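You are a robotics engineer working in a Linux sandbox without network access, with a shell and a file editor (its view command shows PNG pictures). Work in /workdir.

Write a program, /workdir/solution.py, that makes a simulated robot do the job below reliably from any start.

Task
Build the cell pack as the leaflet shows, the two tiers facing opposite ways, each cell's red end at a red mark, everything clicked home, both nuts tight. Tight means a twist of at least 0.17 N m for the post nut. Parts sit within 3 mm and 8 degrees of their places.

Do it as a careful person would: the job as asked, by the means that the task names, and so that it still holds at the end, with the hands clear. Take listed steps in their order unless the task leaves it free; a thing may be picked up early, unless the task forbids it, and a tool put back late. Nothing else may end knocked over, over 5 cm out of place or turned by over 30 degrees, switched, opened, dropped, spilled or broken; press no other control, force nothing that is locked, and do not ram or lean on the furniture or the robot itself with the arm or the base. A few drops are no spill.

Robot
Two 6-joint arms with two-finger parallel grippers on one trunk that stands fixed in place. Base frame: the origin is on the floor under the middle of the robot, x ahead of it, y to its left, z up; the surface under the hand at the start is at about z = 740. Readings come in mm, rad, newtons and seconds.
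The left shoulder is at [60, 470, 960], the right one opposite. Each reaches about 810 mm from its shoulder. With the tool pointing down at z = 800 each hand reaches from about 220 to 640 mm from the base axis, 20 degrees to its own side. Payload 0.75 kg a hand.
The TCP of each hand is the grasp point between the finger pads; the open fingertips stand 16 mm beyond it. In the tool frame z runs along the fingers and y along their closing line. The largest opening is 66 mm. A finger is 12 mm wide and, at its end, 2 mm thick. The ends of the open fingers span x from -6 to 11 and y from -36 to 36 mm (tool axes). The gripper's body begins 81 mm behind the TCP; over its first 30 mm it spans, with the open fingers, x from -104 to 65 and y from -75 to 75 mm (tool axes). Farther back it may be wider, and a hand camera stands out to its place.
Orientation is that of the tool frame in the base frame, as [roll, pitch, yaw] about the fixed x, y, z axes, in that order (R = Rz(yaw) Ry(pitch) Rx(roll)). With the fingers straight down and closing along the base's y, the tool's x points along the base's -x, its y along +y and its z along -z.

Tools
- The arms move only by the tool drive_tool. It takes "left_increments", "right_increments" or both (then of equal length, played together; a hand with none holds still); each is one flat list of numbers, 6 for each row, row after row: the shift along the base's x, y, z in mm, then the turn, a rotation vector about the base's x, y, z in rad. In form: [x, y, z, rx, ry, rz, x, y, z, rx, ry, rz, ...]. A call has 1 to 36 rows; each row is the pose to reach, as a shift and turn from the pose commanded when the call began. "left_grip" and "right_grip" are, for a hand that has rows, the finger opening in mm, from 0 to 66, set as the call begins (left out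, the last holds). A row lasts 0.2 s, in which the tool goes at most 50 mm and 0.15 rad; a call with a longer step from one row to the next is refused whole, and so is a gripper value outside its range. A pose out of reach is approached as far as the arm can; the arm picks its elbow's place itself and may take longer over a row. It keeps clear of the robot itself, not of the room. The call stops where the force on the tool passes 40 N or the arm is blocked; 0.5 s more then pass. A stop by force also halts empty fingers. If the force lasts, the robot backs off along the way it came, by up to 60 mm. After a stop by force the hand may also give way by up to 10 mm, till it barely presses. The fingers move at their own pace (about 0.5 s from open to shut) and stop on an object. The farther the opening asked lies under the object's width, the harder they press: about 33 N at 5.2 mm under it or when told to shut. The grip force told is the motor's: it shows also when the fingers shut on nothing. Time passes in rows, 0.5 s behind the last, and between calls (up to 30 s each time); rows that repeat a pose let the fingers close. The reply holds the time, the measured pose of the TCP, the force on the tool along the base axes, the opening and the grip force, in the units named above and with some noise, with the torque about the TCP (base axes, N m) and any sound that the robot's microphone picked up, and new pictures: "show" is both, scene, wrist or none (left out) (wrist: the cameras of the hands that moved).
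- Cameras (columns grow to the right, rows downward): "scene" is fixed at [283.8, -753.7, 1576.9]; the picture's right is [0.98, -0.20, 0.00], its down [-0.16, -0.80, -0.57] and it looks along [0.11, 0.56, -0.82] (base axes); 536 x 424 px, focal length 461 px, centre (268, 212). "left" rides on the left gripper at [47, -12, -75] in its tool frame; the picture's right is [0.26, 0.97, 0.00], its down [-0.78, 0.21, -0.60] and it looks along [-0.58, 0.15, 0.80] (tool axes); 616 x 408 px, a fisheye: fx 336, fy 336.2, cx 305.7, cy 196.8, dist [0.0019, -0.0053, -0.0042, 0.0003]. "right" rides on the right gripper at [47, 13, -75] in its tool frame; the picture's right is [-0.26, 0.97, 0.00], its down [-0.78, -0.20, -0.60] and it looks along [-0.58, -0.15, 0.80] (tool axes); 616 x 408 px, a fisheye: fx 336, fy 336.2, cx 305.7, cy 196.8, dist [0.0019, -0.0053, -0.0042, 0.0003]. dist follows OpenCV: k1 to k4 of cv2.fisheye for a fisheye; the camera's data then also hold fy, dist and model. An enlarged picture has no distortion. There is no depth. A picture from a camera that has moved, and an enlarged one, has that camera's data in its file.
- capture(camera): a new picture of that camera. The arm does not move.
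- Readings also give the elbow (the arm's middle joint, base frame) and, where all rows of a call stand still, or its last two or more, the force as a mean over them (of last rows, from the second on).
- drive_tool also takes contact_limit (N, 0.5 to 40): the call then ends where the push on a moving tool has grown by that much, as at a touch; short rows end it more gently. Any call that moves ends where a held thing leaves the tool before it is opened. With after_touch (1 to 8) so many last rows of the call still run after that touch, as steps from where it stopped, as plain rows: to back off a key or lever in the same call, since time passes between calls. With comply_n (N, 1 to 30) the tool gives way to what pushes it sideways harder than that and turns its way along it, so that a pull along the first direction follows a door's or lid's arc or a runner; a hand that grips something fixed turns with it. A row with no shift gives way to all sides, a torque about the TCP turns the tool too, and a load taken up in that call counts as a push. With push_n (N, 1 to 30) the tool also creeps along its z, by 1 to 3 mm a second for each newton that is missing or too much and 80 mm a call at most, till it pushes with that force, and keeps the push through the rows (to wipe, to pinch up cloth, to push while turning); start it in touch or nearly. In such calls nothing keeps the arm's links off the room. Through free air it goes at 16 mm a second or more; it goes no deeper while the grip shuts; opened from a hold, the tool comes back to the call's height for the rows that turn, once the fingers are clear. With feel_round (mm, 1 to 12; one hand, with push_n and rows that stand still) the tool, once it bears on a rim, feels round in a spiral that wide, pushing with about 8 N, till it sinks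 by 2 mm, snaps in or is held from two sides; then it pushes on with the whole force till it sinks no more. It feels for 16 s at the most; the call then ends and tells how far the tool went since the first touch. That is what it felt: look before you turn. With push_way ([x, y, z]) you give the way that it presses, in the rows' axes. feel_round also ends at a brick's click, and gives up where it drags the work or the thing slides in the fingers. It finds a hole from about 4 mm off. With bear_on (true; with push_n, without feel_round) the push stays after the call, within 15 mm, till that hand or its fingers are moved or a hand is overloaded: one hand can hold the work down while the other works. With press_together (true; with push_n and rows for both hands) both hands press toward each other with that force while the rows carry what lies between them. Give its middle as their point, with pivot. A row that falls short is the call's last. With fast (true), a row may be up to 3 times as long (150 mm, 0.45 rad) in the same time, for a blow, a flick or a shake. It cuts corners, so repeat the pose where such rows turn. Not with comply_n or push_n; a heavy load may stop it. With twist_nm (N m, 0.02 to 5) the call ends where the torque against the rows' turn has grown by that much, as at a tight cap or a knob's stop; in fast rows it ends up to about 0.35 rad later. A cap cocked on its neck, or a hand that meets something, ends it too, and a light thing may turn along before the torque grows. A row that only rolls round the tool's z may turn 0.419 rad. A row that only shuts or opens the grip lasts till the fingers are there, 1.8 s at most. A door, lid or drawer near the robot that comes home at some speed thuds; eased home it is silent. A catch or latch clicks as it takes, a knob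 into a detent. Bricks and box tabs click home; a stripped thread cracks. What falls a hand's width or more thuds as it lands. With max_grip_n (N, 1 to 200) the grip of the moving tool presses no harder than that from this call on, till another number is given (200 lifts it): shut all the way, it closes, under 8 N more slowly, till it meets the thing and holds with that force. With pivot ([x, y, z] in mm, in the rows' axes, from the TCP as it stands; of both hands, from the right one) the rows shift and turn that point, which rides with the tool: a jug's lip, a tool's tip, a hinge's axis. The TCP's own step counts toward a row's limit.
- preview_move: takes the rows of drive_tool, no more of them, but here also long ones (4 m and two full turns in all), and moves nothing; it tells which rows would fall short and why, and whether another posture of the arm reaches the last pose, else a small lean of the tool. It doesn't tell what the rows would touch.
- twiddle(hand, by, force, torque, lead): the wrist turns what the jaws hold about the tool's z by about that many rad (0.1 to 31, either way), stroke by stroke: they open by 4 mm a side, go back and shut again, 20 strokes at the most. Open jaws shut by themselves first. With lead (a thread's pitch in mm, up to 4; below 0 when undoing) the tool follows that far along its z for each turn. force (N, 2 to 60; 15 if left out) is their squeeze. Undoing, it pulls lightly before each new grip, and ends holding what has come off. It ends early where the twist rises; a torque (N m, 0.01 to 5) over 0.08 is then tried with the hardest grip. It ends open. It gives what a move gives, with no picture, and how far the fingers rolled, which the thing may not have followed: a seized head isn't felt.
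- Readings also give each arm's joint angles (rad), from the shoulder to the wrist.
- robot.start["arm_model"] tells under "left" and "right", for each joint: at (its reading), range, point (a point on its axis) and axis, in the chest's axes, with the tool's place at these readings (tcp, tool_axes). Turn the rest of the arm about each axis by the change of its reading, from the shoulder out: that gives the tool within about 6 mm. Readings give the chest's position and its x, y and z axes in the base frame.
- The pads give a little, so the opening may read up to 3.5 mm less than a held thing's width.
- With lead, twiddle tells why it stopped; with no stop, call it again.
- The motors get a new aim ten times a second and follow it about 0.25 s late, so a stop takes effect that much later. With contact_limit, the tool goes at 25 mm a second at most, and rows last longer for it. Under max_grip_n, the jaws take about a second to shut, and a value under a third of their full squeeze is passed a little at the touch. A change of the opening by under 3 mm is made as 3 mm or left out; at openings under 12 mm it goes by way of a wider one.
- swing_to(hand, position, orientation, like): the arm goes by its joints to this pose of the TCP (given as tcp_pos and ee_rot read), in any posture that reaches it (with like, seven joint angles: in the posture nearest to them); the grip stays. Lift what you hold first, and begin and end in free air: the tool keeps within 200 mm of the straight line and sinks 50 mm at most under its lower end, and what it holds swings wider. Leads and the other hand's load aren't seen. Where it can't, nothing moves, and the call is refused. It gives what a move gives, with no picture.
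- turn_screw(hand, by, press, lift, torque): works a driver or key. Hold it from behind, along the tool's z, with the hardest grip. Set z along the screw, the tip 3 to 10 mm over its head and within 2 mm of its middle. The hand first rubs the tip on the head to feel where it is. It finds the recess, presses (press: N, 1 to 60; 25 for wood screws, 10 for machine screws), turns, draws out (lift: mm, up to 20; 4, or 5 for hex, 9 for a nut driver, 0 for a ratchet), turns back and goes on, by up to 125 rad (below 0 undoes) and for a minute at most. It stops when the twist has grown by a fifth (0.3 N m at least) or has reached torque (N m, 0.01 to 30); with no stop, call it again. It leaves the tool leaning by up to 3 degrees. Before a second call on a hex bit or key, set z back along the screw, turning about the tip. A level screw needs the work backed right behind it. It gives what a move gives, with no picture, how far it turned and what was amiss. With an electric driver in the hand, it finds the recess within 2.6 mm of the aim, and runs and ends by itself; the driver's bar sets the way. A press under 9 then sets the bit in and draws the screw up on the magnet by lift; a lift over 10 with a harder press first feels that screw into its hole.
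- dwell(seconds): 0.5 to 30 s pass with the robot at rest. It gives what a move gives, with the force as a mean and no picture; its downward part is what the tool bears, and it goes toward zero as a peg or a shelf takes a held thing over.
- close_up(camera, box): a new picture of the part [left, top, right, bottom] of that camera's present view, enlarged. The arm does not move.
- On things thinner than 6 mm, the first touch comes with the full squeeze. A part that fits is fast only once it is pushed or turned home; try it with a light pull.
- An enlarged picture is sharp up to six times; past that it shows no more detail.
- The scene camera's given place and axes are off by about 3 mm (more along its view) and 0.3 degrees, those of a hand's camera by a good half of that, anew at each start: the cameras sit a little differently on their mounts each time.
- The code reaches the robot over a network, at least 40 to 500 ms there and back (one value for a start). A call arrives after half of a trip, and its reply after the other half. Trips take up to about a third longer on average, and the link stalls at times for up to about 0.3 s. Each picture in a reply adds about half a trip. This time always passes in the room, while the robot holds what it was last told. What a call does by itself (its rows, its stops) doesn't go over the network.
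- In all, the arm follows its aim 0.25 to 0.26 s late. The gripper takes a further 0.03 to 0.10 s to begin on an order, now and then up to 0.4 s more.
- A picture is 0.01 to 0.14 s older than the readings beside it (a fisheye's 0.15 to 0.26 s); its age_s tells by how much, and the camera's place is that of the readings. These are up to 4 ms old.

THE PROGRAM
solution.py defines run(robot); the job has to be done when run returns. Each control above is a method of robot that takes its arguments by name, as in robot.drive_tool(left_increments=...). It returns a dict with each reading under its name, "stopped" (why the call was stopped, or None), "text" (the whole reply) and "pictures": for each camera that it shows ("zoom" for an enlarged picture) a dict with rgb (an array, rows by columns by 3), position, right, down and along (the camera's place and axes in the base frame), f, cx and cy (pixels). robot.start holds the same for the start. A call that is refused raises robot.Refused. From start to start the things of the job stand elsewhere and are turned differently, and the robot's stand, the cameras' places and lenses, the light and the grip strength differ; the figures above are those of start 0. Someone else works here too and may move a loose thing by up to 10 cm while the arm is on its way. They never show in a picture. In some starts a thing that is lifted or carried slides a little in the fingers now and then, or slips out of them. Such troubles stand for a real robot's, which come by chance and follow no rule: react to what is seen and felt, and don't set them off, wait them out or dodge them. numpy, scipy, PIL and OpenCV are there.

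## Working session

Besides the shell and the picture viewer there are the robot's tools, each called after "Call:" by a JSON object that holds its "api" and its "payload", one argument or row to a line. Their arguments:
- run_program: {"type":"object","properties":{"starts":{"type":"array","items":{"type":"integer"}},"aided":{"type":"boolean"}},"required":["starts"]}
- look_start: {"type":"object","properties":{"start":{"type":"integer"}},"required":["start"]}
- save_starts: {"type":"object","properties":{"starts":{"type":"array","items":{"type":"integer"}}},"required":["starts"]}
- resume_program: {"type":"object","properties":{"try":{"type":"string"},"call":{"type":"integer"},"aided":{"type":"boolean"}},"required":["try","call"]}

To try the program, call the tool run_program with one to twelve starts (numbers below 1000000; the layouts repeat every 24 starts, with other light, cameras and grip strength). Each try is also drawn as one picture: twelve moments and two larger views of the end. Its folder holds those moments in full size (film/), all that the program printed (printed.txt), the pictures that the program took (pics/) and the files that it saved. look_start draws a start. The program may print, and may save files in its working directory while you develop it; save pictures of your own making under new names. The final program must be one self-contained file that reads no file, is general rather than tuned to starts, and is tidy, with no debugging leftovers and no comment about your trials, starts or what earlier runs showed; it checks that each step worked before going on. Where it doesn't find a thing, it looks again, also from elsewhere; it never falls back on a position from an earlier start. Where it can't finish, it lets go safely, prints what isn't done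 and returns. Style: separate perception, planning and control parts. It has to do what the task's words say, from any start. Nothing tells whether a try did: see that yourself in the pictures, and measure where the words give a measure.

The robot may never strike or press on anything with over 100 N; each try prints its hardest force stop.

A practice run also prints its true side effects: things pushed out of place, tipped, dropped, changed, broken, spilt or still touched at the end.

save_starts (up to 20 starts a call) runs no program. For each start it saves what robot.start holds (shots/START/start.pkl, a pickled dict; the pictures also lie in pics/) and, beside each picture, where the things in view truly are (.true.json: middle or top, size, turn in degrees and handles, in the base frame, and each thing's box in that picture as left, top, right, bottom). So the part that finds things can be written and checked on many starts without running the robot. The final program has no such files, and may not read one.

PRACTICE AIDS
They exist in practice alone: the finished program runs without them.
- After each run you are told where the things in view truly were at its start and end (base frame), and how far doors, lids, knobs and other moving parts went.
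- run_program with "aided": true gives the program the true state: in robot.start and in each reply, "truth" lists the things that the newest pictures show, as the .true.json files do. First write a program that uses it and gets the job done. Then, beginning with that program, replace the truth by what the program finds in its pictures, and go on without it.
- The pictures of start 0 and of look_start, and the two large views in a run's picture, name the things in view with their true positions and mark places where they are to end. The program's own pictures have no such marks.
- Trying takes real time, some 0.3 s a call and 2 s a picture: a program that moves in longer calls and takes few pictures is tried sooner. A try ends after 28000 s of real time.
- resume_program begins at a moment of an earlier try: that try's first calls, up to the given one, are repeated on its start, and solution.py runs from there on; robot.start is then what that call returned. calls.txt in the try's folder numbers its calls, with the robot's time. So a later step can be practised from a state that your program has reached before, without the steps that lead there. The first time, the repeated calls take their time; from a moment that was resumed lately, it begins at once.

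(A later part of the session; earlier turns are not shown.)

View /workdir/v/a.png

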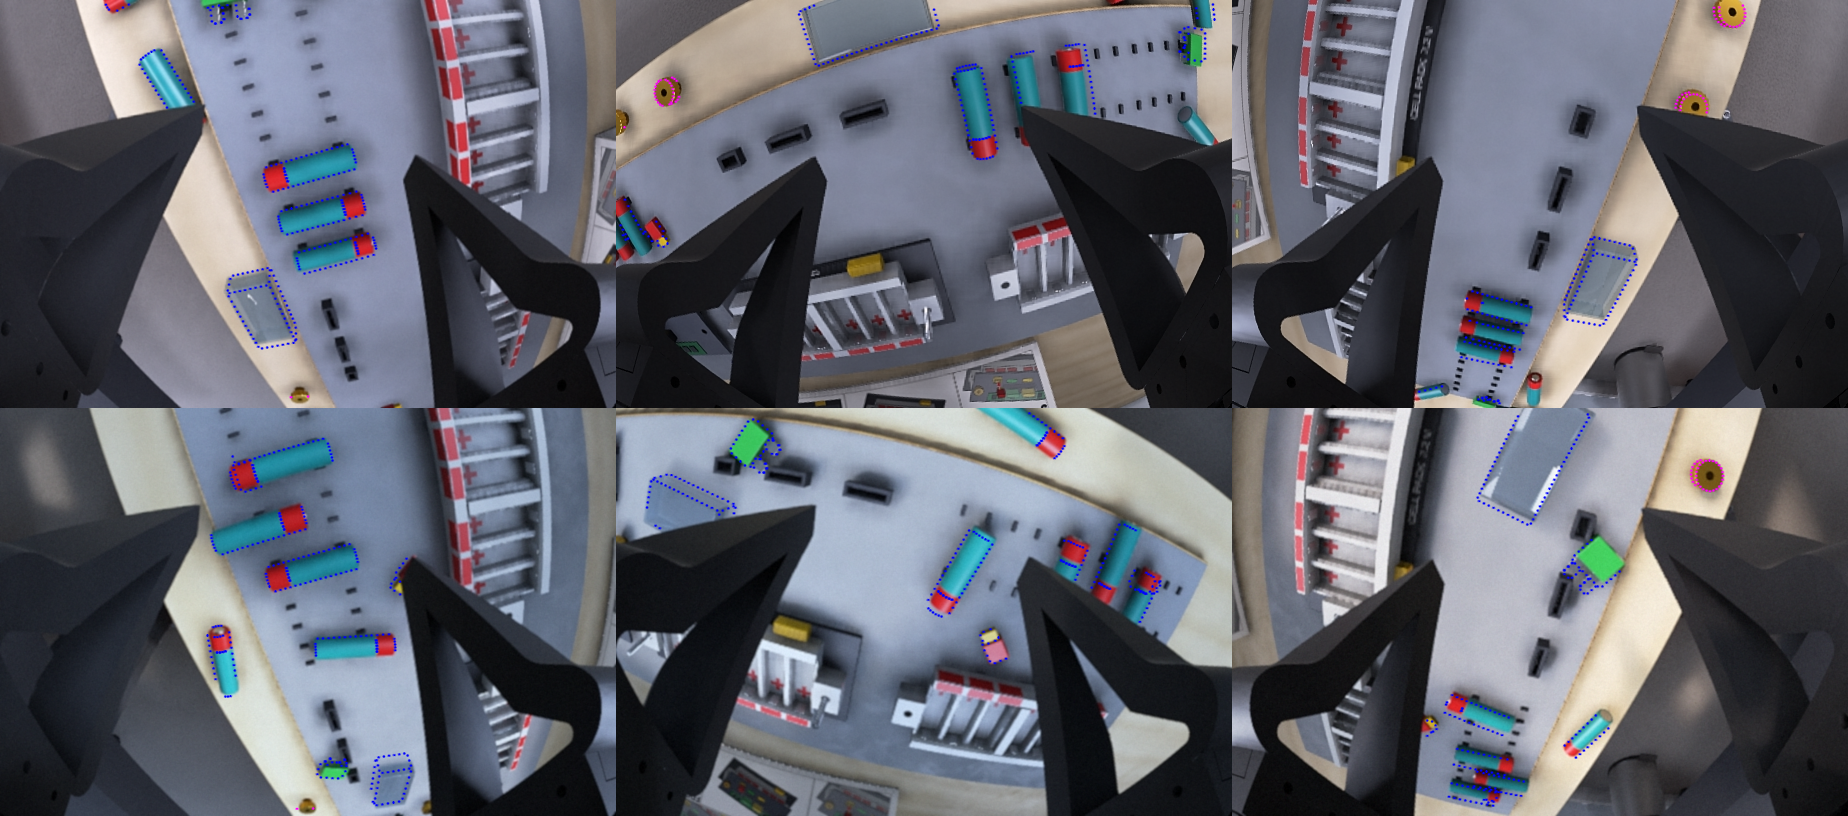

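```bash
cd /workdir; wc -l src/*.py dev/*.py; cat src/a_geometry.py src/b_parts.py
```

```text
   147 src/a_geometry.py
   144 src/b_parts.py
   290 src/c_vision.py
   186 src/d_arm.py
    81 src/e_world.py
   180 src/f_find.py
    59 src/g_plan.py
   127 src/h_control.py
    93 src/i_skills.py
    88 dev/base0.py
     4 dev/build.py
    43 dev/c1.py
    14 dev/c2.py
    64 dev/c3.py
    22 dev/e1.py
    21 dev/f1.py
    16 dev/f2.py
    17 dev/f3.py
    56 dev/fitmodel.py
    28 dev/hooks.py
    24 dev/j1.py
    23 dev/kin.py
    49 dev/lib.py
    58 dev/m0.py
    55 dev/m1.py
    18 dev/m2.py
    21 dev/m3.py
    33 dev/m4.py
    19 dev/m5.py
    11 dev/m6.py
    34 dev/mock.py
    13 dev/plot.py
     8 dev/show.py
     9 dev/t0.py
    18 dev/t1.py
    11 dev/t2.py
     6 dev/t3.py
    15 dev/t4.py
    88 dev/x1.py
    13 dev/x2.py
    19 dev/x3.py
    14 dev/x4.py
     8 dev/x5.py
    21 dev/xlib.py
  2268 total
from functools import lru_cache

import cv2
import numpy as np
from scipy.spatial import ConvexHull
from scipy.spatial.transform import Rotation

# =====================================================================================
# Geometry: a pose is a 4 x 4 matrix, lengths are in mm, angles in rad
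# =====================================================================================

EX, EY, EZ = np.eye(3)
DEG = np.pi / 180


def unit(v):
    return v / np.maximum(np.linalg.norm(v, axis=-1, keepdims=True), 1e-12)


def wrap(angle, period=2 * np.pi):
    return (angle + period / 2) % period - period / 2


def rot(vector):
    return cv2.Rodrigues(np.asarray(vector, float).copy())[0]


def rotvec(matrix):
    return Rotation.from_matrix(matrix).as_rotvec()


def pose(place=(0, 0, 0), turn=None):
    out = np.eye(4)
    out[:3, 3] = place
    if turn is not None:
        out[:3, :3] = turn
    return out


def shift(x=0.0, y=0.0, z=0.0):
    return pose((x, y, z))


def spin(vector):
    return pose(turn=rot(vector))


def flat(x, y, z, yaw):
    return pose((x, y, z), rot(EZ * yaw))


def inv(a):
    return pose(-a[:3, :3].T @ a[:3, 3], a[:3, :3].T)


def apply(a, points):
    return np.asarray(points, float) @ a[:3, :3].T + a[:3, 3]


def nudge(a, step):
    """The pose shifted by step[:3] and turned by step[3:] about its own origin, in the outer axes."""
    return pose(a[:3, 3] + step[:3], rot(step[3:]) @ a[:3, :3])


def between(a, b):
    """The step with which nudge takes a to b."""
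    return np.r_[b[:3, 3] - a[:3, 3], rotvec(b[:3, :3] @ a[:3, :3].T)]


def ramp(value, zero, one):
    return np.clip((value - zero) / (one - zero), 0, 1)


def heading(v):
    return float(np.arctan2(v[1], v[0]))


class Solid:
    """A convex body of one colour: its face planes and its edges."""

    def __init__(self, points, colour, traced=True):
        points = np.asarray(points, float)
        hull = ConvexHull(points)
        self.colour, self.traced = colour, traced
        self.points, self.triangles = points[hull.vertices], points[hull.simplices]
        _, first = np.unique(hull.equations.round(4) + 0.0, axis=0, return_index=True)
        self.planes = hull.equations[first]
        self.middle = (self.points.min(0) + self.points.max(0)) / 2
        self.radius = np.linalg.norm(self.points - self.middle, axis=1).max()
        edges = []
        for i, (corners, others) in enumerate(zip(hull.simplices, hull.neighbors)):
            for k, j in enumerate(others):
                if j > i and hull.equations[i, :3] @ hull.equations[j, :3] < 0.9999:
                    a, b = np.delete(corners, k)
                    edges.append([points[a], points[b], hull.equations[i, :3], hull.equations[j, :3]])
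        self.edges = np.array(edges)

    def hit(self, origin, rays):
        """The distance along each ray to the body (inf for a miss) and the normal there."""
        rate = rays @ self.planes[:, :3].T
        rate[np.abs(rate) < 1e-9] = 1e-9
        when = -(self.planes[:, :3] @ origin + self.planes[:, 3]) / rate
        entries = np.where(rate < 0, when, -np.inf)
        enter, leave = entries.max(1), np.where(rate > 0, when, np.inf).min(1)
        return np.where((enter < leave) & (enter > 0), enter, np.inf), self.planes[entries.argmax(1), :3]

    def distance(self, points):
        """A lower bound of each point's distance from the body, negative inside."""
        return (points @ self.planes[:, :3].T + self.planes[:, 3]).max(-1)


def corners(xs, ys, zs):
    return np.array([(x, y, z) for x in xs for y in ys for z in zs], float)


def box(xs, ys, zs, colour, bevel=0.0, traced=True):
    points = corners(xs, ys, zs)
    if bevel:
        inward = bevel * np.sign(points.mean(0) - points)
        points = np.vstack([points + inward * keep for keep in 1 - np.eye(3)])
    return Solid(points, colour, traced)


def rod(middle, axis, radius, span, colour, sides=24, traced=True):
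    """A cylinder along one of the axes (0, 1 or 2)."""
    angles = np.arange(sides) * 2 * np.pi / sides
    radius *= 2 / (1 + np.cos(np.pi / sides))
    ring = np.array([(end, radius * np.cos(a), radius * np.sin(a)) for end in span for a in angles])
    return Solid(np.roll(ring, axis, axis=1) + middle, colour, traced)


def around(middle, size):
    return middle - size / 2, middle + size / 2


def thinned(points, spacing):
    return points[np.unique(np.round(points / spacing).astype(int), axis=0, return_index=True)[1]]


def skin(solids, spacing):
    """Points all over the surfaces of solids, their corners among them."""
    points = [solid.points for solid in solids]
    for triangle in np.concatenate([solid.triangles for solid in solids]):
        count = int(np.linalg.norm(triangle - np.roll(triangle, 1, 0), axis=1).max() / spacing) + 1
        a, b = np.triu_indices(count + 1)
        points.append(np.stack([a, b - a, count - b], 1) @ triangle / count)
    return thinned(np.vstack(points), spacing)


# =====================================================================================
# The parts. The pack's frame has its origin under the middle between the posts, x away
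# from the robot, y along the posts' line and z up.
# =====================================================================================

WHITE, RED, YELLOW, GREEN = (230, 230, 230), (210, 40, 40), (230, 190, 30), (40, 160, 70)
TEAL, BRASS, STEEL, SLATE = (30, 160, 170), (190, 140, 30), (170, 170, 170), (75, 78, 92)
DARK, BLACK, GROUND, FINGER = (45, 45, 50), (15, 15, 15), (150, 150, 150), (1, 2, 3)
MAT_BLUE, WOOD, SMOKE = (145, 155, 180), (215, 200, 160), (105, 120, 145)

MAT_Z, TABLE_Z, RISER = 750.0, 740.0, 8.0
ROW_PITCH, MAT_SPAN, TABLE_SPAN = 270.0, ((-206.5, 118.5), (-399.5, 399.5)), ((-272, 400), (-750, 750))
BAYS = (-73.5, -46.5, -19.5, 19.5, 46.5, 73.5)
PLATE, TIER, BAY_FLOOR = 4.0, 22.6, 2.9
POST_Y, POST_TOP = 99.0, 64.0
CELL_RADIUS, CELL_LENGTH = 9.15, 65.0
DECK_TOP, BLOCK_TOP, SOCKET_TOP = 5.0, 18.9, 16.0
SOCKET_AT, SLOT_Y = (-28.0, -56.0), 19.0
NUT_TOP, FUSE_SIZE, PLUG_SIZE, COVER_SIZE = 17.0, (8.8, 29.05, 21.5), (9.1, 16.0, 19.0), (24.0, 82.0, 39.0)


def mark(xs, ys, z, colour):
    return box(xs, ys, (z, z + 0.05), colour)


def tray_shape(z):
    """One tier of bays with its red marks at +x."""
    top, floor = z + TIER, z + BAY_FLOOR
    solids = [box((-44, 44), (-87, 87), (z, floor), WHITE), box((-34, 34), (-4.9, 4.9), (z, top - 0.3), WHITE)]
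    for side in (-1, 1):
        wall = ((44, z), (44, top), (34.8, top), (32.9, top - 3.1), (32.9, z))
        solids.append(Solid([(side * x, y, h) for x, h in wall for y in (-87, 87)], WHITE))
        solids.append(box((-16, 16), (side * 87, side * 111), (z, top), WHITE))
    divider = ((9.6, z), (9.6, z + 11.9), (11.6, z + 14.5), (13.5, z + 14.5), (13.5, z))
    for y in BAYS:
        solids += [Solid([(x, y + side * d, h) for d, h in divider for x in (-32.9, 32.9)], WHITE) for side in (-1, 1)]
        solids += [mark((35.5, 43.4), around(y, 22), top, RED), box((44, 44.05), around(y, 22), (z + 7.6, z + 20.8), RED),
                   mark(around(20, 15), around(y, 4), floor, RED), mark(around(20, 4), around(y, 15), floor, RED)]
    return solids


def deck_shape():
    solids = [box((-44, 44), (-110.5, 110.5), (0, DECK_TOP), SLATE), box((-8, 8), (-38, 38), (DECK_TOP, BLOCK_TOP), DARK),
              mark((-24, -15), (-31, -7), DECK_TOP, GREEN), mark((-24, -15), (7, 31), DECK_TOP, YELLOW),
              box((16.1, 40), (-70, 70), (DECK_TOP, 6.4), GREEN),
              box(around(SOCKET_AT[0], 12.1), around(SOCKET_AT[1], 19.1), (DECK_TOP, SOCKET_TOP), YELLOW)]
    solids += [box(around(27.5, 10.8), around(y, 9.9), (6.4, 8.5), DARK) for y in (-55, -40, -10, 25, 40, 55)]
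    for side in (-1, 1):
        solids.append(rod((0, side * 98.7, 0), 2, 4.1, (DECK_TOP, DECK_TOP + 0.05), BLACK))
        solids.append(mark(around(0, 5.7), around(side * SLOT_Y, 27.7), BLOCK_TOP, BLACK))
    return solids


def base_shape():
    posts = [rod((0, side * POST_Y, 0), 2, 2.9, (PLATE, POST_TOP - 1), STEEL, 12) for side in (-1, 1)]
    return tray_shape(PLATE) + posts + [box((-56.3, 49.7), (-118, 118), (0, PLATE), DARK), box((-55.8, -46), (41, 69), (PLATE, 15), YELLOW)]


def holder_shape():
    return tray_shape(0) + [rod((0, side * POST_Y, 0), 2, 3.9, (TIER, TIER + 0.05), BLACK) for side in (-1, 1)]


def mat_shape():
    """The mat with its pegs and stands, and the table under it."""
    solids = [box(*MAT_SPAN, (TABLE_Z - MAT_Z, 0), MAT_BLUE), box(*TABLE_SPAN, (-40, TABLE_Z - MAT_Z), WOOD)]
    solids += [box(around(x, 7.8), around(side * (166 + 19 * k), 2.8), (0, 3.7), DARK)
               for x in (-125.2, -173.5) for side in (-1, 1) for k in range(12)]
    stands = ((-15.5, 12.5, 19.5, 10), (42, 9.6, 32.5, 13), (100.5, 9.6, 32.5, 13))
    return solids + [box(around(-173, thick), around(y, wide), (0, high), DARK) for y, thick, wide, high in stands]


def block(size, colour, bevel=0.0):
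    return box(around(0, size[0]), around(0, size[1]), (0, size[2]), colour, bevel)


def fuse_shape(colour):
    return [block(FUSE_SIZE, colour, 0.4)] + [box((-0.5, 0.5), (side * 4.55, side * 12.55), (-11.75, 0), STEEL) for side in (-1, 1)]


class Grip:
    """A place to hold a part by. The fingers come down the frame's z, close along its y and reach `depths` below it.

    The point `centre` of the pads (along the tool's x) goes to one of the `spots` on the frame's x.
    """

    def __init__(self, frame, width, depths, spots=(0,), centre=3.6):
        self.frame, self.width, self.depths, self.spots, self.centre = frame, width, depths, spots, centre


def block_grips(size, widest=45):
    """Grips on a block, from each of its sides."""
    size, grips = np.array(size), []
    for up in np.vstack([np.eye(3), -np.eye(3)]):
        for across in np.eye(3)[(up == 0) & (size < widest)]:
            along = np.cross(across, up)
            height, length = np.abs(up) @ size, np.abs(along) @ size
            depth = min(height / 2 - 0.7, 6.0)
            frame = pose(EZ * size[2] / 2 + up * max(height / 2 - 9, 0), np.stack([along, across, up], 1))
            grips.append(Grip(frame, across @ size, (depth, depth - 3), np.linspace(-1, 1, 3 if length < 30 else 5) * (length / 2 - 7)))
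    return grips


class Kind:
    """A sort of part: its shape, its grips, its tint, the turns in which it rests and those that leave it the same."""

    def __init__(self, name, shape, grips=(), tint=None, rests=((0, 0, 0),), twins=((0, 0, 0),), squeeze=30.0):
        self.name, self.shape, self.grips, self.tint, self.squeeze = name, shape, grips, tint, squeeze
        self.skin = skin(shape, 4.0) if grips else None
        self.core = shape[0].middle + 0.7 * (skin(shape[:1], shape[0].radius / 4) - shape[0].middle)
        self.twins = np.array([spin(turn) for turn in twins])
        self.rests = [self.resting(spin(turn)) for turn in rests]

    def resting(self, turned):
        """The pose in which the part, so turned, lies centred on the level z = 0."""
        points = apply(turned, np.vstack([solid.points for solid in self.shape]))
        middle = (points.min(0) + points.max(0)) / 2
        return shift(-middle[0], -middle[1], -points[:, 2].min()) @ turned


IS_RED, IS_GOLD, IS_GREEN, IS_TEAL = range(4)
QUARTER = np.pi / 2
UPRIGHT, ON_FACE, ON_END, UPSIDE_DOWN = (0, 0, 0), (0, QUARTER, 0), (QUARTER, 0, 0), (0, np.pi, 0)
EITHER_WAY = ((0, 0, 0), (0, 0, np.pi))

MAT = Kind('mat', mat_shape())
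BASE = Kind('base', base_shape(), [Grip(shift(z=PLATE + TIER - 3.8), 9.8, (3.3,), (-12, -6, 0, 6, 12))])
HOLDER = Kind('upper holder', holder_shape(), [Grip(shift(z=TIER - 3.8), 9.8, (3.3,), (-6, 0, 6))])
DECK = Kind('fuse deck', deck_shape(), [Grip(flat(0, 0, BLOCK_TOP - 7, QUARTER), 16.0, (5.0,), (-8, 0, 8))])
CELL = Kind('cell', [rod((0, 0, 0), 0, CELL_RADIUS, (-31.75, 16.75), TEAL), rod((0, 0, 0), 0, CELL_RADIUS, (16.75, 31.75), RED)],
            [Grip(np.eye(4), 2 * CELL_RADIUS, (4.0,), (-16, -8, 0, 8, 16))], IS_TEAL,
            twins=[EX * angle * DEG for angle in (0, -5, 5, -10, 10, -20, 20, -32, 32)])
NUT = Kind('nut', [rod((0, 0, 0), 2, 11.05, (8, NUT_TOP), BRASS), rod((0, 0, 0), 2, 6.8, (0, 8), BRASS),
                   rod((0, 0, 0), 2, 3.28, (NUT_TOP, NUT_TOP + 0.05), BLACK)],
           [Grip(shift(z=12.5), 22.5, (7.5,), centre=0.0)], IS_GOLD, twins=[EZ * angle * DEG for angle in range(0, 360, 20)])
YELLOW_FUSE, GREEN_FUSE = (Kind(name, fuse_shape(colour), block_grips(FUSE_SIZE), tint, (ON_FACE, ON_END), EITHER_WAY)
                           for name, colour, tint in (('yellow fuse', YELLOW, IS_GOLD), ('green fuse', GREEN, IS_GREEN)))
PLUG = Kind('plug', [block(PLUG_SIZE, RED, 0.6), box(around(0, 5.4), around(0, 12.3), (-8.7, 0), YELLOW, 0.2)],
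            block_grips(PLUG_SIZE), IS_RED, (ON_FACE, ON_END), EITHER_WAY)
COVER = Kind('cover', [block(COVER_SIZE, SMOKE)], block_grips(COVER_SIZE), None, (ON_FACE, UPRIGHT, UPSIDE_DOWN, ON_END), EITHER_WAY, 15.0)

# Room to leave for the leaflet behind the mat and the cloth beside it.
SURROUNDINGS = [box((135, 400), (-235, 235), (-10, 350), WHITE), box((-40, 400), (-800, -425), (-10, 60), DARK)]
```

```bash
cd /workdir; cat src/c_vision.py src/d_arm.py
```

```text
# =====================================================================================
# Perception: pictures, and fitting the parts' shapes to them
# =====================================================================================

class Picture:
    """One picture with its lens, the best known pose of its `camera`, and the `screens` that hide a part of it."""

    def __init__(self, data):
        self.rgb, self.screens = data['rgb'], []
        self.height, self.width = self.rgb.shape[:2]
        self.focal = np.array([data['f'], data.get('fy', data['f'])], float)
        self.centre = np.array([data['cx'], data['cy']], float) - 0.5
        self.dist = np.array(data['dist']) if data.get('model') == 'fisheye' else None
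        axes = np.array([data['right'], data['down'], data['along']]).T
        self.camera = pose(data['position'], Rotation.from_matrix(axes).as_matrix())
        self._channels = None

    def _bent(self, angle):
        return angle * np.polyval(np.r_[self.dist[::-1], 1], angle ** 2)

    def project(self, points):
        """Pixels of points that are given in the camera's frame."""
        if self.dist is None:
            return points[..., :2] / np.maximum(points[..., 2:], 1e-3) * self.focal + self.centre
        off = np.maximum(np.linalg.norm(points[..., :2], axis=-1, keepdims=True), 1e-9)
        angle = np.minimum(np.arctan2(off, points[..., 2:]), 1.5)
        return points[..., :2] / off * self._bent(angle) * self.focal + self.centre

    def rays(self, pixels):
        """Unit rays through pixels, in the camera's frame."""
        plane = (np.asarray(pixels, float) - self.centre) / self.focal
        if self.dist is None:
            return unit(np.concatenate([plane, np.ones_like(plane[..., :1])], -1))
        bent = np.maximum(np.linalg.norm(plane, axis=-1, keepdims=True), 1e-9)
        angle = bent
        for _ in range(4):
            angle = angle + bent - self._bent(angle)
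        return np.concatenate([plane / bent * np.sin(angle), np.cos(angle)], -1)

    def pixels(self, points):
        return self.project(apply(inv(self.camera), points))

    def on_level(self, pixels, z):
        """Where the rays through pixels meet the level z."""
        rays = self.rays(pixels) @ self.camera[:3, :3].T
        return self.camera[:3, 3] + rays * (z - self.camera[2, 3]) / np.minimum(rays[..., 2:], -1e-3)

    def inside(self, pixels, border=0):
        return ((pixels >= border) & (pixels <= np.array([self.width, self.height]) - 1 - border)).all(-1)

    @property
    def channels(self):
        """Brightness, red against green, and yellow against blue."""
        if self._channels is None:
            self._channels = opponent(cv2.GaussianBlur(self.rgb.astype(np.float32), (0, 0), 0.7))
        return self._channels

    def sample(self, pixels, layers=None):
        flat_pixels = np.ascontiguousarray(pixels.reshape(len(pixels), -1, 2), np.float32)
        values = cv2.remap(self.channels if layers is None else layers, flat_pixels, None, cv2.INTER_LINEAR,
                           borderMode=cv2.BORDER_REPLICATE)
        return values.reshape(pixels.shape[:-1] + (-1,))

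    def clear(self, pixels, others=()):
        """Whether pixels lie in the picture, beside the screens and beside other (solids, pose) pairs."""
        bodies = self.screens + [(solids, inv(self.camera) @ place) for solids, place in others]
        return self.inside(pixels) & np.isinf(cast(bodies, self.rays(pixels.reshape(-1, 2)))[0]).reshape(pixels.shape[:-1])

    def scale(self, point):
        """Pixels for each mm at a point."""
        return self.focal[0] / np.linalg.norm(point - self.camera[:3, 3])

    def silhouette(self, solids, place, margin):
        """A mask of the pixels on a shape or within a margin (mm) of it."""
        mask = np.zeros((self.height, self.width), np.uint8)
        for solid in solids:
            ends = solid.edges[:, :2]
            points = apply(place, np.linspace(ends[:, 0], ends[:, 1], int(solid.radius / 12) + 2).reshape(-1, 3))
            points = points[(points - self.camera[:3, 3]) @ self.camera[:3, 2] > 10]
            if len(points):
                outline = cv2.convexHull(np.clip(self.pixels(points), -2000, 3000).round().astype(np.int32))
                cv2.fillConvexPoly(mask, outline, 1)
                if margin:
                    cv2.polylines(mask, [outline], True, 1, int(2 * margin * self.scale(points.mean(0))) + 1)
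        return mask > 0


def opponent(rgb):
    r, g, b = np.moveaxis(np.asarray(rgb, np.float32), -1, 0)
    return np.stack([(r + g + b) / 3, r - g, (r + g) / 2 - b], -1)


def tints(rgb):
    """How red, gold, green and teal each pixel is, from 0 to 1."""
    hue, saturation, value = cv2.split(cv2.cvtColor(np.asarray(rgb, np.float32) / 255, cv2.COLOR_RGB2HSV))
    wood = 0.25 * ramp(hue, 50, 42)
    return ramp(value, 0.1, 0.18)[..., None] * np.stack([
        ramp(np.abs(wrap(hue + 3, 360)), 24, 16) * ramp(saturation, 0.2, 0.4),
        ramp(np.abs(hue - 51), 17, 12) * ramp(saturation - wood, 0.25, 0.4),
        ramp(np.abs(hue - 134), 32, 22) * ramp(saturation, 0.12, 0.3),
        ramp(np.abs(hue - 184), 18, 12) * ramp(saturation, 0.25, 0.42)], -1).astype(np.float32)


def cast(bodies, rays):
    """For rays from the camera: the depth, colour and normal of the nearest of (solids, pose) pairs."""
    depth = np.full(len(rays), np.inf)
    colour = np.tile(np.array(GROUND, float), (len(rays), 1))
    normal = np.zeros((len(rays), 3))
    for solids, place in bodies:
        origin, local = inv(place)[:3, 3], rays @ place[:3, :3]
        for solid in solids:
            towards = solid.middle - origin
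            near = np.flatnonzero(towards @ towards - (local @ towards) ** 2 < solid.radius ** 2)
            if len(near):
                far, facing = solid.hit(origin, local[near])
                nearer = far < depth[near]
                chosen = near[nearer]
                depth[chosen], colour[chosen] = far[nearer], solid.colour
                normal[chosen] = facing[nearer] @ place[:3, :3].T
    return depth, colour, normal


def visible_edges(picture, solids, place, others=(), spacing=7.0):
    """Points on the edges of a shape that show in a picture.

    `place` and the poses in `others` are in the camera's frame. Returns the points (shape's frame),
    the edges' normals in the picture and the change of colour that is expected across them.
    """
    edges = np.concatenate([solid.edges for solid in solids if solid.traced])
    sight = edges[:, 0] - inv(place)[:3, 3]
    front = np.einsum('ij,ikj->ik', sight, edges[:, 2:]) < 0
    sharp = np.einsum('ij,ij->i', edges[:, 2], edges[:, 3]) < 0.5
    edges = edges[(front[:, 0] != front[:, 1]) | (sharp & front[:, 0])]
    ends = apply(place, edges[:, :2])
    length = np.linalg.norm(np.diff(picture.project(ends), axis=1)[:, 0], axis=1)
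    counts = np.where((length > 2.5) & (ends[:, :, 2].min(1) > 5), np.clip(length / spacing, 1, 60), 0).astype(int)
    which = np.repeat(np.arange(len(edges)), counts)
    part = (np.arange(len(which)) - np.repeat(np.cumsum(counts) - counts, counts) + 0.5) / counts[which]
    along = edges[which, 1] - edges[which, 0]
    points = edges[which, 0] + along * part[:, None]
    pixels = picture.project(apply(place, points))
    keep = picture.inside(pixels, 4)
    points, pixels, along = points[keep], pixels[keep], along[keep]
    tangent = unit(picture.project(apply(place, points + 0.1 * unit(along))) - pixels)
    normal = np.stack([-tangent[:, 1], tangent[:, 0]], 1)
    probes = np.concatenate([pixels + side * normal for side in (-0.8, 0.8, -3, 3)])
    depth, colour, facing = (v.reshape((4, len(points)) + v.shape[1:])
                             for v in cast([(solids, place), *others], picture.rays(probes)))
    own = np.linalg.norm(apply(place, points), axis=1)
    change = opponent(colour[1]) - opponent(colour[0])
    distinct = (np.abs(change).sum(1) > 1) | (np.einsum('ij,ij->i', facing[0], facing[1]) < 0.7)
    hidden = (colour == FINGER).all(2).any(0) | (np.maximum(depth[0], depth[1]) < own - 1) \
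        | (np.abs(depth[:2] - own).min(0) > 0.012 * own + 1)
    keep = distinct & ~hidden
    return points[keep], normal[keep], change[keep]


def match_edges(picture, pixels, normal, change, reach):
    """How far along its normal each edge point really lies (pixels), and how clearly it shows (0 to 1)."""
    steps = np.arange(-np.ceil(reach) - 2, np.ceil(reach) + 3)
    tangent = np.stack([normal[:, 1], -normal[:, 0]], 1)
    grid = pixels[:, None, None] + steps[:, None, None] * normal[:, None, None] \
        + np.array([-2, 0, 2])[:, None] * tangent[:, None, None]
    profile = picture.sample(grid).mean(2)
    slope = (profile[:, 2:] - profile[:, :-2]) / 2
    tinted = np.linalg.norm(change[:, 1:], axis=1) > 45
    signed = np.abs(change[:, 0]) > 70
    by_light = np.where(signed[:, None], slope[..., 0] * np.sign(change[:, :1]), np.abs(slope[..., 0]))
    by_light = by_light - np.linalg.norm(slope[..., 1:], axis=-1)
    strength = np.where(tinted[:, None], np.einsum('ijk,ik->ij', slope[..., 1:], unit(change[:, 1:])), by_light)
    left, middle, right = strength[:, :-2], strength[:, 1:-1], strength[:, 2:]
    clarity = np.where((middle >= left) & (middle > right) & (middle > 1.5), middle / (middle + 8), 0)
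    best = (clarity * np.exp(-0.7 * (steps[2:-2] / reach) ** 2)).argmax(1)
    left, middle, right, clarity = (v[np.arange(len(best)), best] for v in (left, middle, right, clarity))
    offset = steps[2:-2][best] + 0.5 * (left - right) / np.minimum(left - 2 * middle + right, -1e-6)
    return np.where(clarity > 0, offset, 0), clarity, tinted


class Fit:
    """A fitted pose, how much of the expected outline was found, and the pose's information matrix."""

    def __init__(self, place, share=0.0, count=0, information=None):
        self.place, self.share, self.count = place, share, count
        self.information = np.zeros((6, 6)) if information is None else information


def fit_shape(pictures, solids, place, spread, others=(), reach=4.0, spacing=7.0):
    """Move a shape till its edges lie on those in the pictures.

    `spread` is how far the guess `place` may be off (six standard deviations), `reach` how far the
    search for edges begins (mm).
    """
    guess, prior = place, np.diag(1 / np.square(spread))
    result = Fit(place)
    for stage in (1.0, 0.7, 0.4, 0.2, 0.1):
        found = []
        for picture in pictures:
            view = inv(picture.camera)
            points, normal, change = visible_edges(picture, solids, view @ place,
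                                                   [(s, view @ p) for s, p in others] + picture.screens, spacing)
            if len(points):
                seen = apply(view @ place, points)
                scale = picture.focal[0] / np.median(np.linalg.norm(seen, axis=1))
                pixels, limit = picture.project(seen), max(2.5, reach * stage * scale)
                offset, clarity, tinted = match_edges(picture, pixels, normal, change, limit)
                found.append((picture, points, normal, (pixels * normal).sum(1) + offset,
                              clarity * np.where(tinted, 1, 0.4), np.where(tinted, 1, 0.4), limit))
        if not found:
            return Fit(guess)
        for inner in range(4):
            matrix, vector, good, total, count = np.zeros((6, 6)), np.zeros(6), 0.0, 0.0, 0
            for picture, points, normal, target, weight, worth, limit in found:
                world = apply(place, points)
                pixels = picture.pixels(world)
                rate = np.stack([((picture.pixels(world + 0.01 * e) - pixels) * normal).sum(1) for e in np.eye(3)], 1)
                rate = np.hstack([rate, np.cross(world - place[:3, 3], rate)]) / 0.01
                miss = target - (pixels * normal).sum(1)
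                trust = weight / (1 + (miss / max(0.8, limit / (2 + inner))) ** 2) ** 2 / 4
                matrix += rate.T @ (rate * trust[:, None])
                vector += rate.T @ (trust * miss)
                close = (np.abs(miss) < 1.5) & (weight > 0)
                good, total, count = good + worth[close].sum(), total + worth.sum(), count + int(close.sum())
            place = nudge(place, np.linalg.solve(matrix + prior, vector + prior @ between(place, guess)))
        result = Fit(place, good / total, count, matrix)
    return result


def search_shape(picture, solids, place, level, size, reach, yaws, step, others=()):
    """Slide and turn a shape on its level till its colours match the picture's best. Returns the match and the pose.

    `size` is half the shape's extent and `reach` how far it may slide (both along x and y). `others` are left out of the picture.
    """
    def grid(half):
        xs, ys = (np.arange(-n, n + 1) * step for n in np.ceil(np.array(half) / step))
        return np.stack(np.broadcast_arrays(xs[:, None] + place[0, 3], ys + place[1, 3], level), -1)

    def looks(rgb, known):
        light = rgb.mean(-1)
        light = (light - np.median(light[known])) / 250 if known.any() else 0 * light
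        return (np.dstack([tints(rgb), light]) * known[..., None]).astype(np.float32)

    def correlate(a, b):
        return sum(cv2.matchTemplate(a[..., k], b[..., k], cv2.TM_CCORR) for k in range(a.shape[2]))

    view, window = inv(picture.camera), grid(size)
    pixels = picture.pixels(grid(np.add(size, reach)))
    known = picture.clear(pixels, others)
    seen = looks(picture.sample(pixels, picture.rgb).astype(np.float32), known)
    energy = correlate((seen ** 2).sum(-1, keepdims=True), np.ones(window.shape[:2] + (1,), np.float32))
    rays, best = unit(apply(view, window).reshape(-1, 3)), (-1.0, place)
    for yaw in yaws:
        turned = nudge(place, np.r_[0, 0, 0, 0, 0, yaw])
        drawn = looks(cast([(solids, view @ turned)], rays)[1].reshape(window.shape), np.ones(window.shape[:2], bool))
        match = correlate(seen, drawn) / np.sqrt((np.maximum(energy, 0) + 0.3 * (drawn ** 2).sum()) * (drawn ** 2).sum() + 1e-6)
        at = np.unravel_index(match.argmax(), match.shape)
        if match[at] > best[0]:
            best = float(match[at]), shift(*((at - (np.array(match.shape) - 1) / 2) * step)) @ turned
    return best


def crisp_edges(picture):
    """For each pixel the slope of the logarithm of its warm light, at a fine scale and at a coarse one."""
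    light = np.log(picture.rgb.astype(np.float32) @ np.float32([0.65, 0.35, 0]) + 20)
    return np.dstack([cv2.GaussianBlur(light, (0, 0), blur) for blur in (0.8, 2.4)])


def edge_field(picture, shown, grid):
    """On a level grid, how crisp an edge the picture has and its doubled angle, as a vector; and how well each point shows."""
    pixels = picture.pixels(grid)
    known = picture.inside(pixels, 4) & (picture.sample(pixels, shown.astype(np.float32))[..., 0] > 0.99)
    down, across = np.gradient(picture.sample(pixels, crisp_edges(picture)), axis=(0, 1))
    fine, coarse = np.moveaxis(down ** 2 + across ** 2, -1, 0)
    noise = 6 * np.median(fine[known]) if known.any() else 1.0
    crisp = np.maximum(fine - coarse, 0) / (fine + noise) / (fine + 1e-12)
    field = np.dstack([down[..., 0] ** 2 - across[..., 0] ** 2, 2 * down[..., 0] * across[..., 0]]) * crisp[..., None]
    worth = known * ramp(np.linalg.norm(grid - picture.camera[:3, 3], axis=-1), 450, 250)
    return (field * worth[..., None]).astype(np.float32), worth.astype(np.float32)


def outline_template(sizes, yaw, step):
    """The edge field of a rectangle."""
    half = int(np.hypot(*sizes) / 2 / step) + 3
    points = np.stack(np.mgrid[-half:half + 1, -half:half + 1], -1) * step @ turns(2, yaw)[:2, :2]
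    beyond = np.abs(points) - np.array(sizes) / 2 + 0.5
    sides = np.exp(-(beyond / 1.5) ** 2) * (beyond[..., ::-1] < 0)
    sides /= np.sqrt(sides.sum((0, 1)))
    weight = (sides[..., 0] - sides[..., 1]) / sides.sum()
    return (weight[..., None] * [np.cos(2 * yaw), np.sin(2 * yaw)]).astype(np.float32)


# =====================================================================================
# The robot: its hands' shape, its arms' kinematics and how their readings err
# =====================================================================================

TIP = np.array([3.6, 0.0, 16.2])
WIDEST = 66.0
DOWN = np.diag([-1.0, 1.0, -1.0])
UPPER_ARM, FOREARM, HAND_LENGTH = np.array([59.55, 0.0, 300.0]), 300.0, 199.7
JOINT_LOW = np.array([-3.054, -1.815, 0.45, -3.054, 0.2, -3.054])
JOINT_HIGH = np.array([3.054, 1.221, 3.106, 3.054, 2.199, 3.054])

# An arm's errors and their usual sizes: joint offsets, sag under gravity, link lengths,
# the shift and tilt of its stand, the shift and turn of its camera.
OFFSETS, SAG, STRETCH, STAND, MOUNT = slice(0, 6), slice(6, 10), slice(10, 12), slice(12, 17), slice(17, 23)
ERROR_SIZES = np.r_[[2 * DEG] * 6, [0.6 * DEG] * 4, 2, 2, 3, 3, 3, [0.5 * DEG] * 2, [1.2] * 3, [0.2 * DEG] * 3]


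def finger_points(side, gap, depths):
    """The corners of a finger's sections at some distances behind its tip, in the tool's frame."""
    return np.array([(x, side * (gap / 2 + y), TIP[2] - d) for d in depths
                     for x in (8.7 + 0.19 * d, -1.4 - 0.354 * d) for y in (0.1 * d - 0.2, min(1.3 + 0.46 * d, 27))])


def fingertip_shape(gap):
    solids = [Solid(finger_points(side, gap, (0, 42)), BLACK) for side in (-1, 1)]
    for solid in solids:
        solid.edges = solid.edges[solid.edges[:, :2, 2].max(1) > 0]
    return solids


def finger_shape(gap):
    """What the fingers hide from the hand's camera."""
    return [Solid(points, FINGER, traced=False) for side in (-1, 1)
            for points in (finger_points(side, gap, (0, 56, 85)),
                           corners((0, 32), side * (gap / 2 + np.array([5, 28])), (-46, -80)))]


@lru_cache(maxsize=None)
def hand_cloud(narrow, wide):
    """Points on the fingertips at two openings, on the fingers' shanks, and on the hand's body."""
    tips = skin([Solid(finger_points(side, gap, (0, 18)), FINGER) for side in (-1, 1) for gap in {narrow, wide}], 2.0)
    shanks = skin(finger_shape(wide), 6.0)
    body = [box((-40, 40), (-75, 75), (-81, -130), FINGER), box((25, 66), (-30, 30), (-68, -110), FINGER),
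            box((-104, -30), (-35, 35), (-85, -140), FINGER), box((-45, 45), (-45, 45), (-130, -230), FINGER)]
    return tips, shanks[shanks[:, 2] < TIP[2] - 18], skin(body, 20.0)


def turns(axis, angles):
    """Rotation matrices about one of the axes (0, 1 or 2), for an array of angles."""
    out = np.zeros(np.shape(angles) + (3, 3))
    a, b = (axis + 1) % 3, (axis + 2) % 3
    out[..., axis, axis] = 1
    out[..., a, a] = out[..., b, b] = np.cos(angles)
    out[..., b, a] = np.sin(angles)
    out[..., a, b] = -out[..., b, a]
    return out


def poses(places, rotations):
    out = np.zeros(np.broadcast_shapes(np.shape(places)[:-1], np.shape(rotations)[:-2]) + (4, 4))
    out[..., :3, :3], out[..., :3, 3], out[..., 3, 3] = rotations, places, 1
    return out


class Arm:
    """One arm's kinematics. Joint angles are as read; all methods take arrays of them or of poses."""

    def __init__(self, side, given_mount):
        self.side, self.sign, self.given_mount = side, 1 if side == 'left' else -1, given_mount
        self.shoulder = np.array([60.0, 470.0 * self.sign, 960.0])
        self.errors = np.zeros(len(ERROR_SIZES))

    def chain(self, q, stretch=np.zeros(2)):
        """The tool's pose, and a point on each joint's axis and that axis."""
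        swivel = turns(2, q[..., 0])
        upper, fore = swivel @ turns(1, q[..., 1]), swivel @ turns(1, q[..., 1] + q[..., 2])
        twisted = fore @ turns(2, q[..., 3])
        tool = twisted @ turns(1, q[..., 4]) @ turns(2, q[..., 5])
        elbow = self.shoulder + upper @ UPPER_ARM + upper[..., 2] * stretch[..., :1]
        wrist = elbow + fore[..., 2] * (FOREARM + stretch[..., 1:])
        shoulder = np.broadcast_to(self.shoulder, elbow.shape)
        return (poses(wrist + tool[..., 2] * HAND_LENGTH, tool),
                np.stack([shoulder, shoulder, elbow, wrist, wrist, wrist], -2),
                np.stack([swivel[..., 2], swivel[..., 1], swivel[..., 1], fore[..., 2], twisted[..., 1], tool[..., 2]], -2))

    def read_pose(self, q):
        return self.chain(q)[0]

    def loads(self, q):
        """How hard gravity turns each joint, in units of the hand's weight at a forearm's length."""
        tool, points, axes = self.chain(q)
        masses = ((tool[..., :3, 3] - 100 * tool[..., :3, 2], 1.0, 5), (points[..., 3, :], 0.8, 2), (points[..., 2, :], 1.0, 1))
        levers = np.cross(-EZ, axes)
        return sum(weight * (levers * (at[..., None, :] - points)).sum(-1) * (np.arange(6) <= last)
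                   for at, weight, last in masses) / FOREARM

    def true_pose(self, q, errors=None):
        errors = self.errors if errors is None else errors
        bent = q + errors[..., OFFSETS]
        bent[..., 1:5] += errors[..., SAG] * self.loads(q)[..., 1:5]
        stand = errors[..., STAND]
        lean = turns(0, stand[..., 3]) @ turns(1, stand[..., 4])
        return poses(stand[..., :3] + self.shoulder - lean @ self.shoulder, lean) @ self.chain(bent, errors[..., STRETCH])[0]

    def mount(self, errors=None):
        """The camera's true pose in the tool's frame."""
        off = (self.errors if errors is None else errors)[..., MOUNT]
        return self.given_mount @ poses(off[..., :3], turns(0, off[..., 3]) @ turns(1, off[..., 4]) @ turns(2, off[..., 5]))

    def read_joints(self, tools):
        """The joint angles at which the tool reads as given; a pose beyond reach gives a straight arm."""
        wrist = tools[..., :3, 3] - HAND_LENGTH * tools[..., :3, 2] - self.shoulder
        upper, crook = np.linalg.norm(UPPER_ARM), np.arctan2(UPPER_ARM[0], UPPER_ARM[2])
        bend = np.arccos(np.clip(((wrist ** 2).sum(-1) - upper ** 2 - FOREARM ** 2) / (2 * upper * FOREARM), -1, 1))
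        swivel = np.arctan2(wrist[..., 1], wrist[..., 0])
        lift = np.arctan2(np.hypot(wrist[..., 0], wrist[..., 1]), wrist[..., 2]) - crook \
            - np.arctan2(FOREARM * np.sin(bend), upper + FOREARM * np.cos(bend))
        m = turns(1, -(lift + bend + crook)) @ turns(2, -swivel) @ tools[..., :3, :3]
        return np.stack([swivel, lift, bend + crook, np.arctan2(m[..., 1, 2], m[..., 0, 2]),
                         np.arccos(np.clip(m[..., 2, 2], -1, 1)), np.arctan2(m[..., 2, 1], -m[..., 2, 0])], -1)

    def joints(self, tools, rounds=3):
        """The joint angles to be read when the tool truly is at the given poses."""
        q = self.read_joints(tools)
        for _ in range(rounds):
            q = self.read_joints(self.read_pose(q) @ np.linalg.inv(self.true_pose(q)) @ tools)
        return q

    def slack(self, q):
        """The least distance of a joint from the end of its useful range."""
        return np.minimum(q - JOINT_LOW, JOINT_HIGH - q).min(-1)

    def rates(self, q, points):
        """How points that ride with the tool move with each joint: points by joints by 3, in mm for each rad."""
        tool, origins, axes = self.chain(q)
        return np.cross(axes, apply(tool, points)[:, None] - origins)


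class Calibration:
    """Estimates the arms' errors together with the places of the level parts that their cameras have seen."""

    def __init__(self, arms):
        self.arms, self.places, self.guesses, self.sightings = arms, [], [], []

    def add_place(self, guess):
        self.places.append(guess)
        self.guesses.append(guess)
        return len(self.places) - 1

    def add_sighting(self, arm, q, camera, fit, index):
        """A fit of the part at place `index`, or with neither q nor index of the arm's own fingertips."""
        floor = np.diag(np.square([0.05] * 3 + [0.05 * DEG] * 3 if q is None else [0.3] * 3 + [0.15 * DEG] * 3))
        weight = np.linalg.inv(np.linalg.inv(6 * fit.information + 1e-6 * np.eye(6)) + floor)
        self.sightings.append((arm, q, inv(camera) @ fit.place, weight, index))

    def solve(self, rounds=3):
        count = len(ERROR_SIZES)
        probes = np.vstack([np.zeros(count), np.diag(ERROR_SIZES) * 0.01])
        first = count * len(self.arms)
        sizes = np.r_[np.tile(ERROR_SIZES, len(self.arms)), np.tile([40, 40, 10 * DEG], len(self.places))]
        for _ in range(rounds):
            state = np.concatenate([arm.errors for arm in self.arms]
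                                   + [between(g, p)[[0, 1, 5]] for g, p in zip(self.guesses, self.places)])
            matrix, vector, misses = np.diag(1 / sizes ** 2), -state / sizes ** 2, []
            for arm, q, seen, weight, index in self.sightings:
                errors = arm.errors + probes
                found = arm.mount(errors) @ seen if q is None else arm.true_pose(q, errors) @ arm.mount(errors) @ seen
                turned = found[1:, :3, :3] @ found[0, :3, :3].T
                rate = np.zeros((6, len(sizes)))
                at = count * self.arms.index(arm)
                rate[:, at:at + count] = np.vstack([(found[1:, :3, 3] - found[0, :3, 3]).T,
                                                    turned[:, (2, 0, 1), (1, 2, 0)].T]) / (ERROR_SIZES * 0.01)
                if index is not None:
                    rate[(0, 1, 5), first + 3 * index + np.arange(3)] = -1
                miss = between(found[0], np.eye(4) if index is None else self.places[index])
                misses.append(miss @ weight @ miss)
                trusted = rate.T @ weight / (1 + misses[-1] / 15)
                matrix += trusted @ rate
                vector += trusted @ miss
            step = np.linalg.solve(matrix, vector)
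            for k, arm in enumerate(self.arms):
                arm.errors = arm.errors + step[count * k:count * (k + 1)]
            self.places = [nudge(p, np.r_[x, y, 0, 0, 0, yaw]) for p, (x, y, yaw) in zip(self.places, step[first:].reshape(-1, 3))]
        return misses
```

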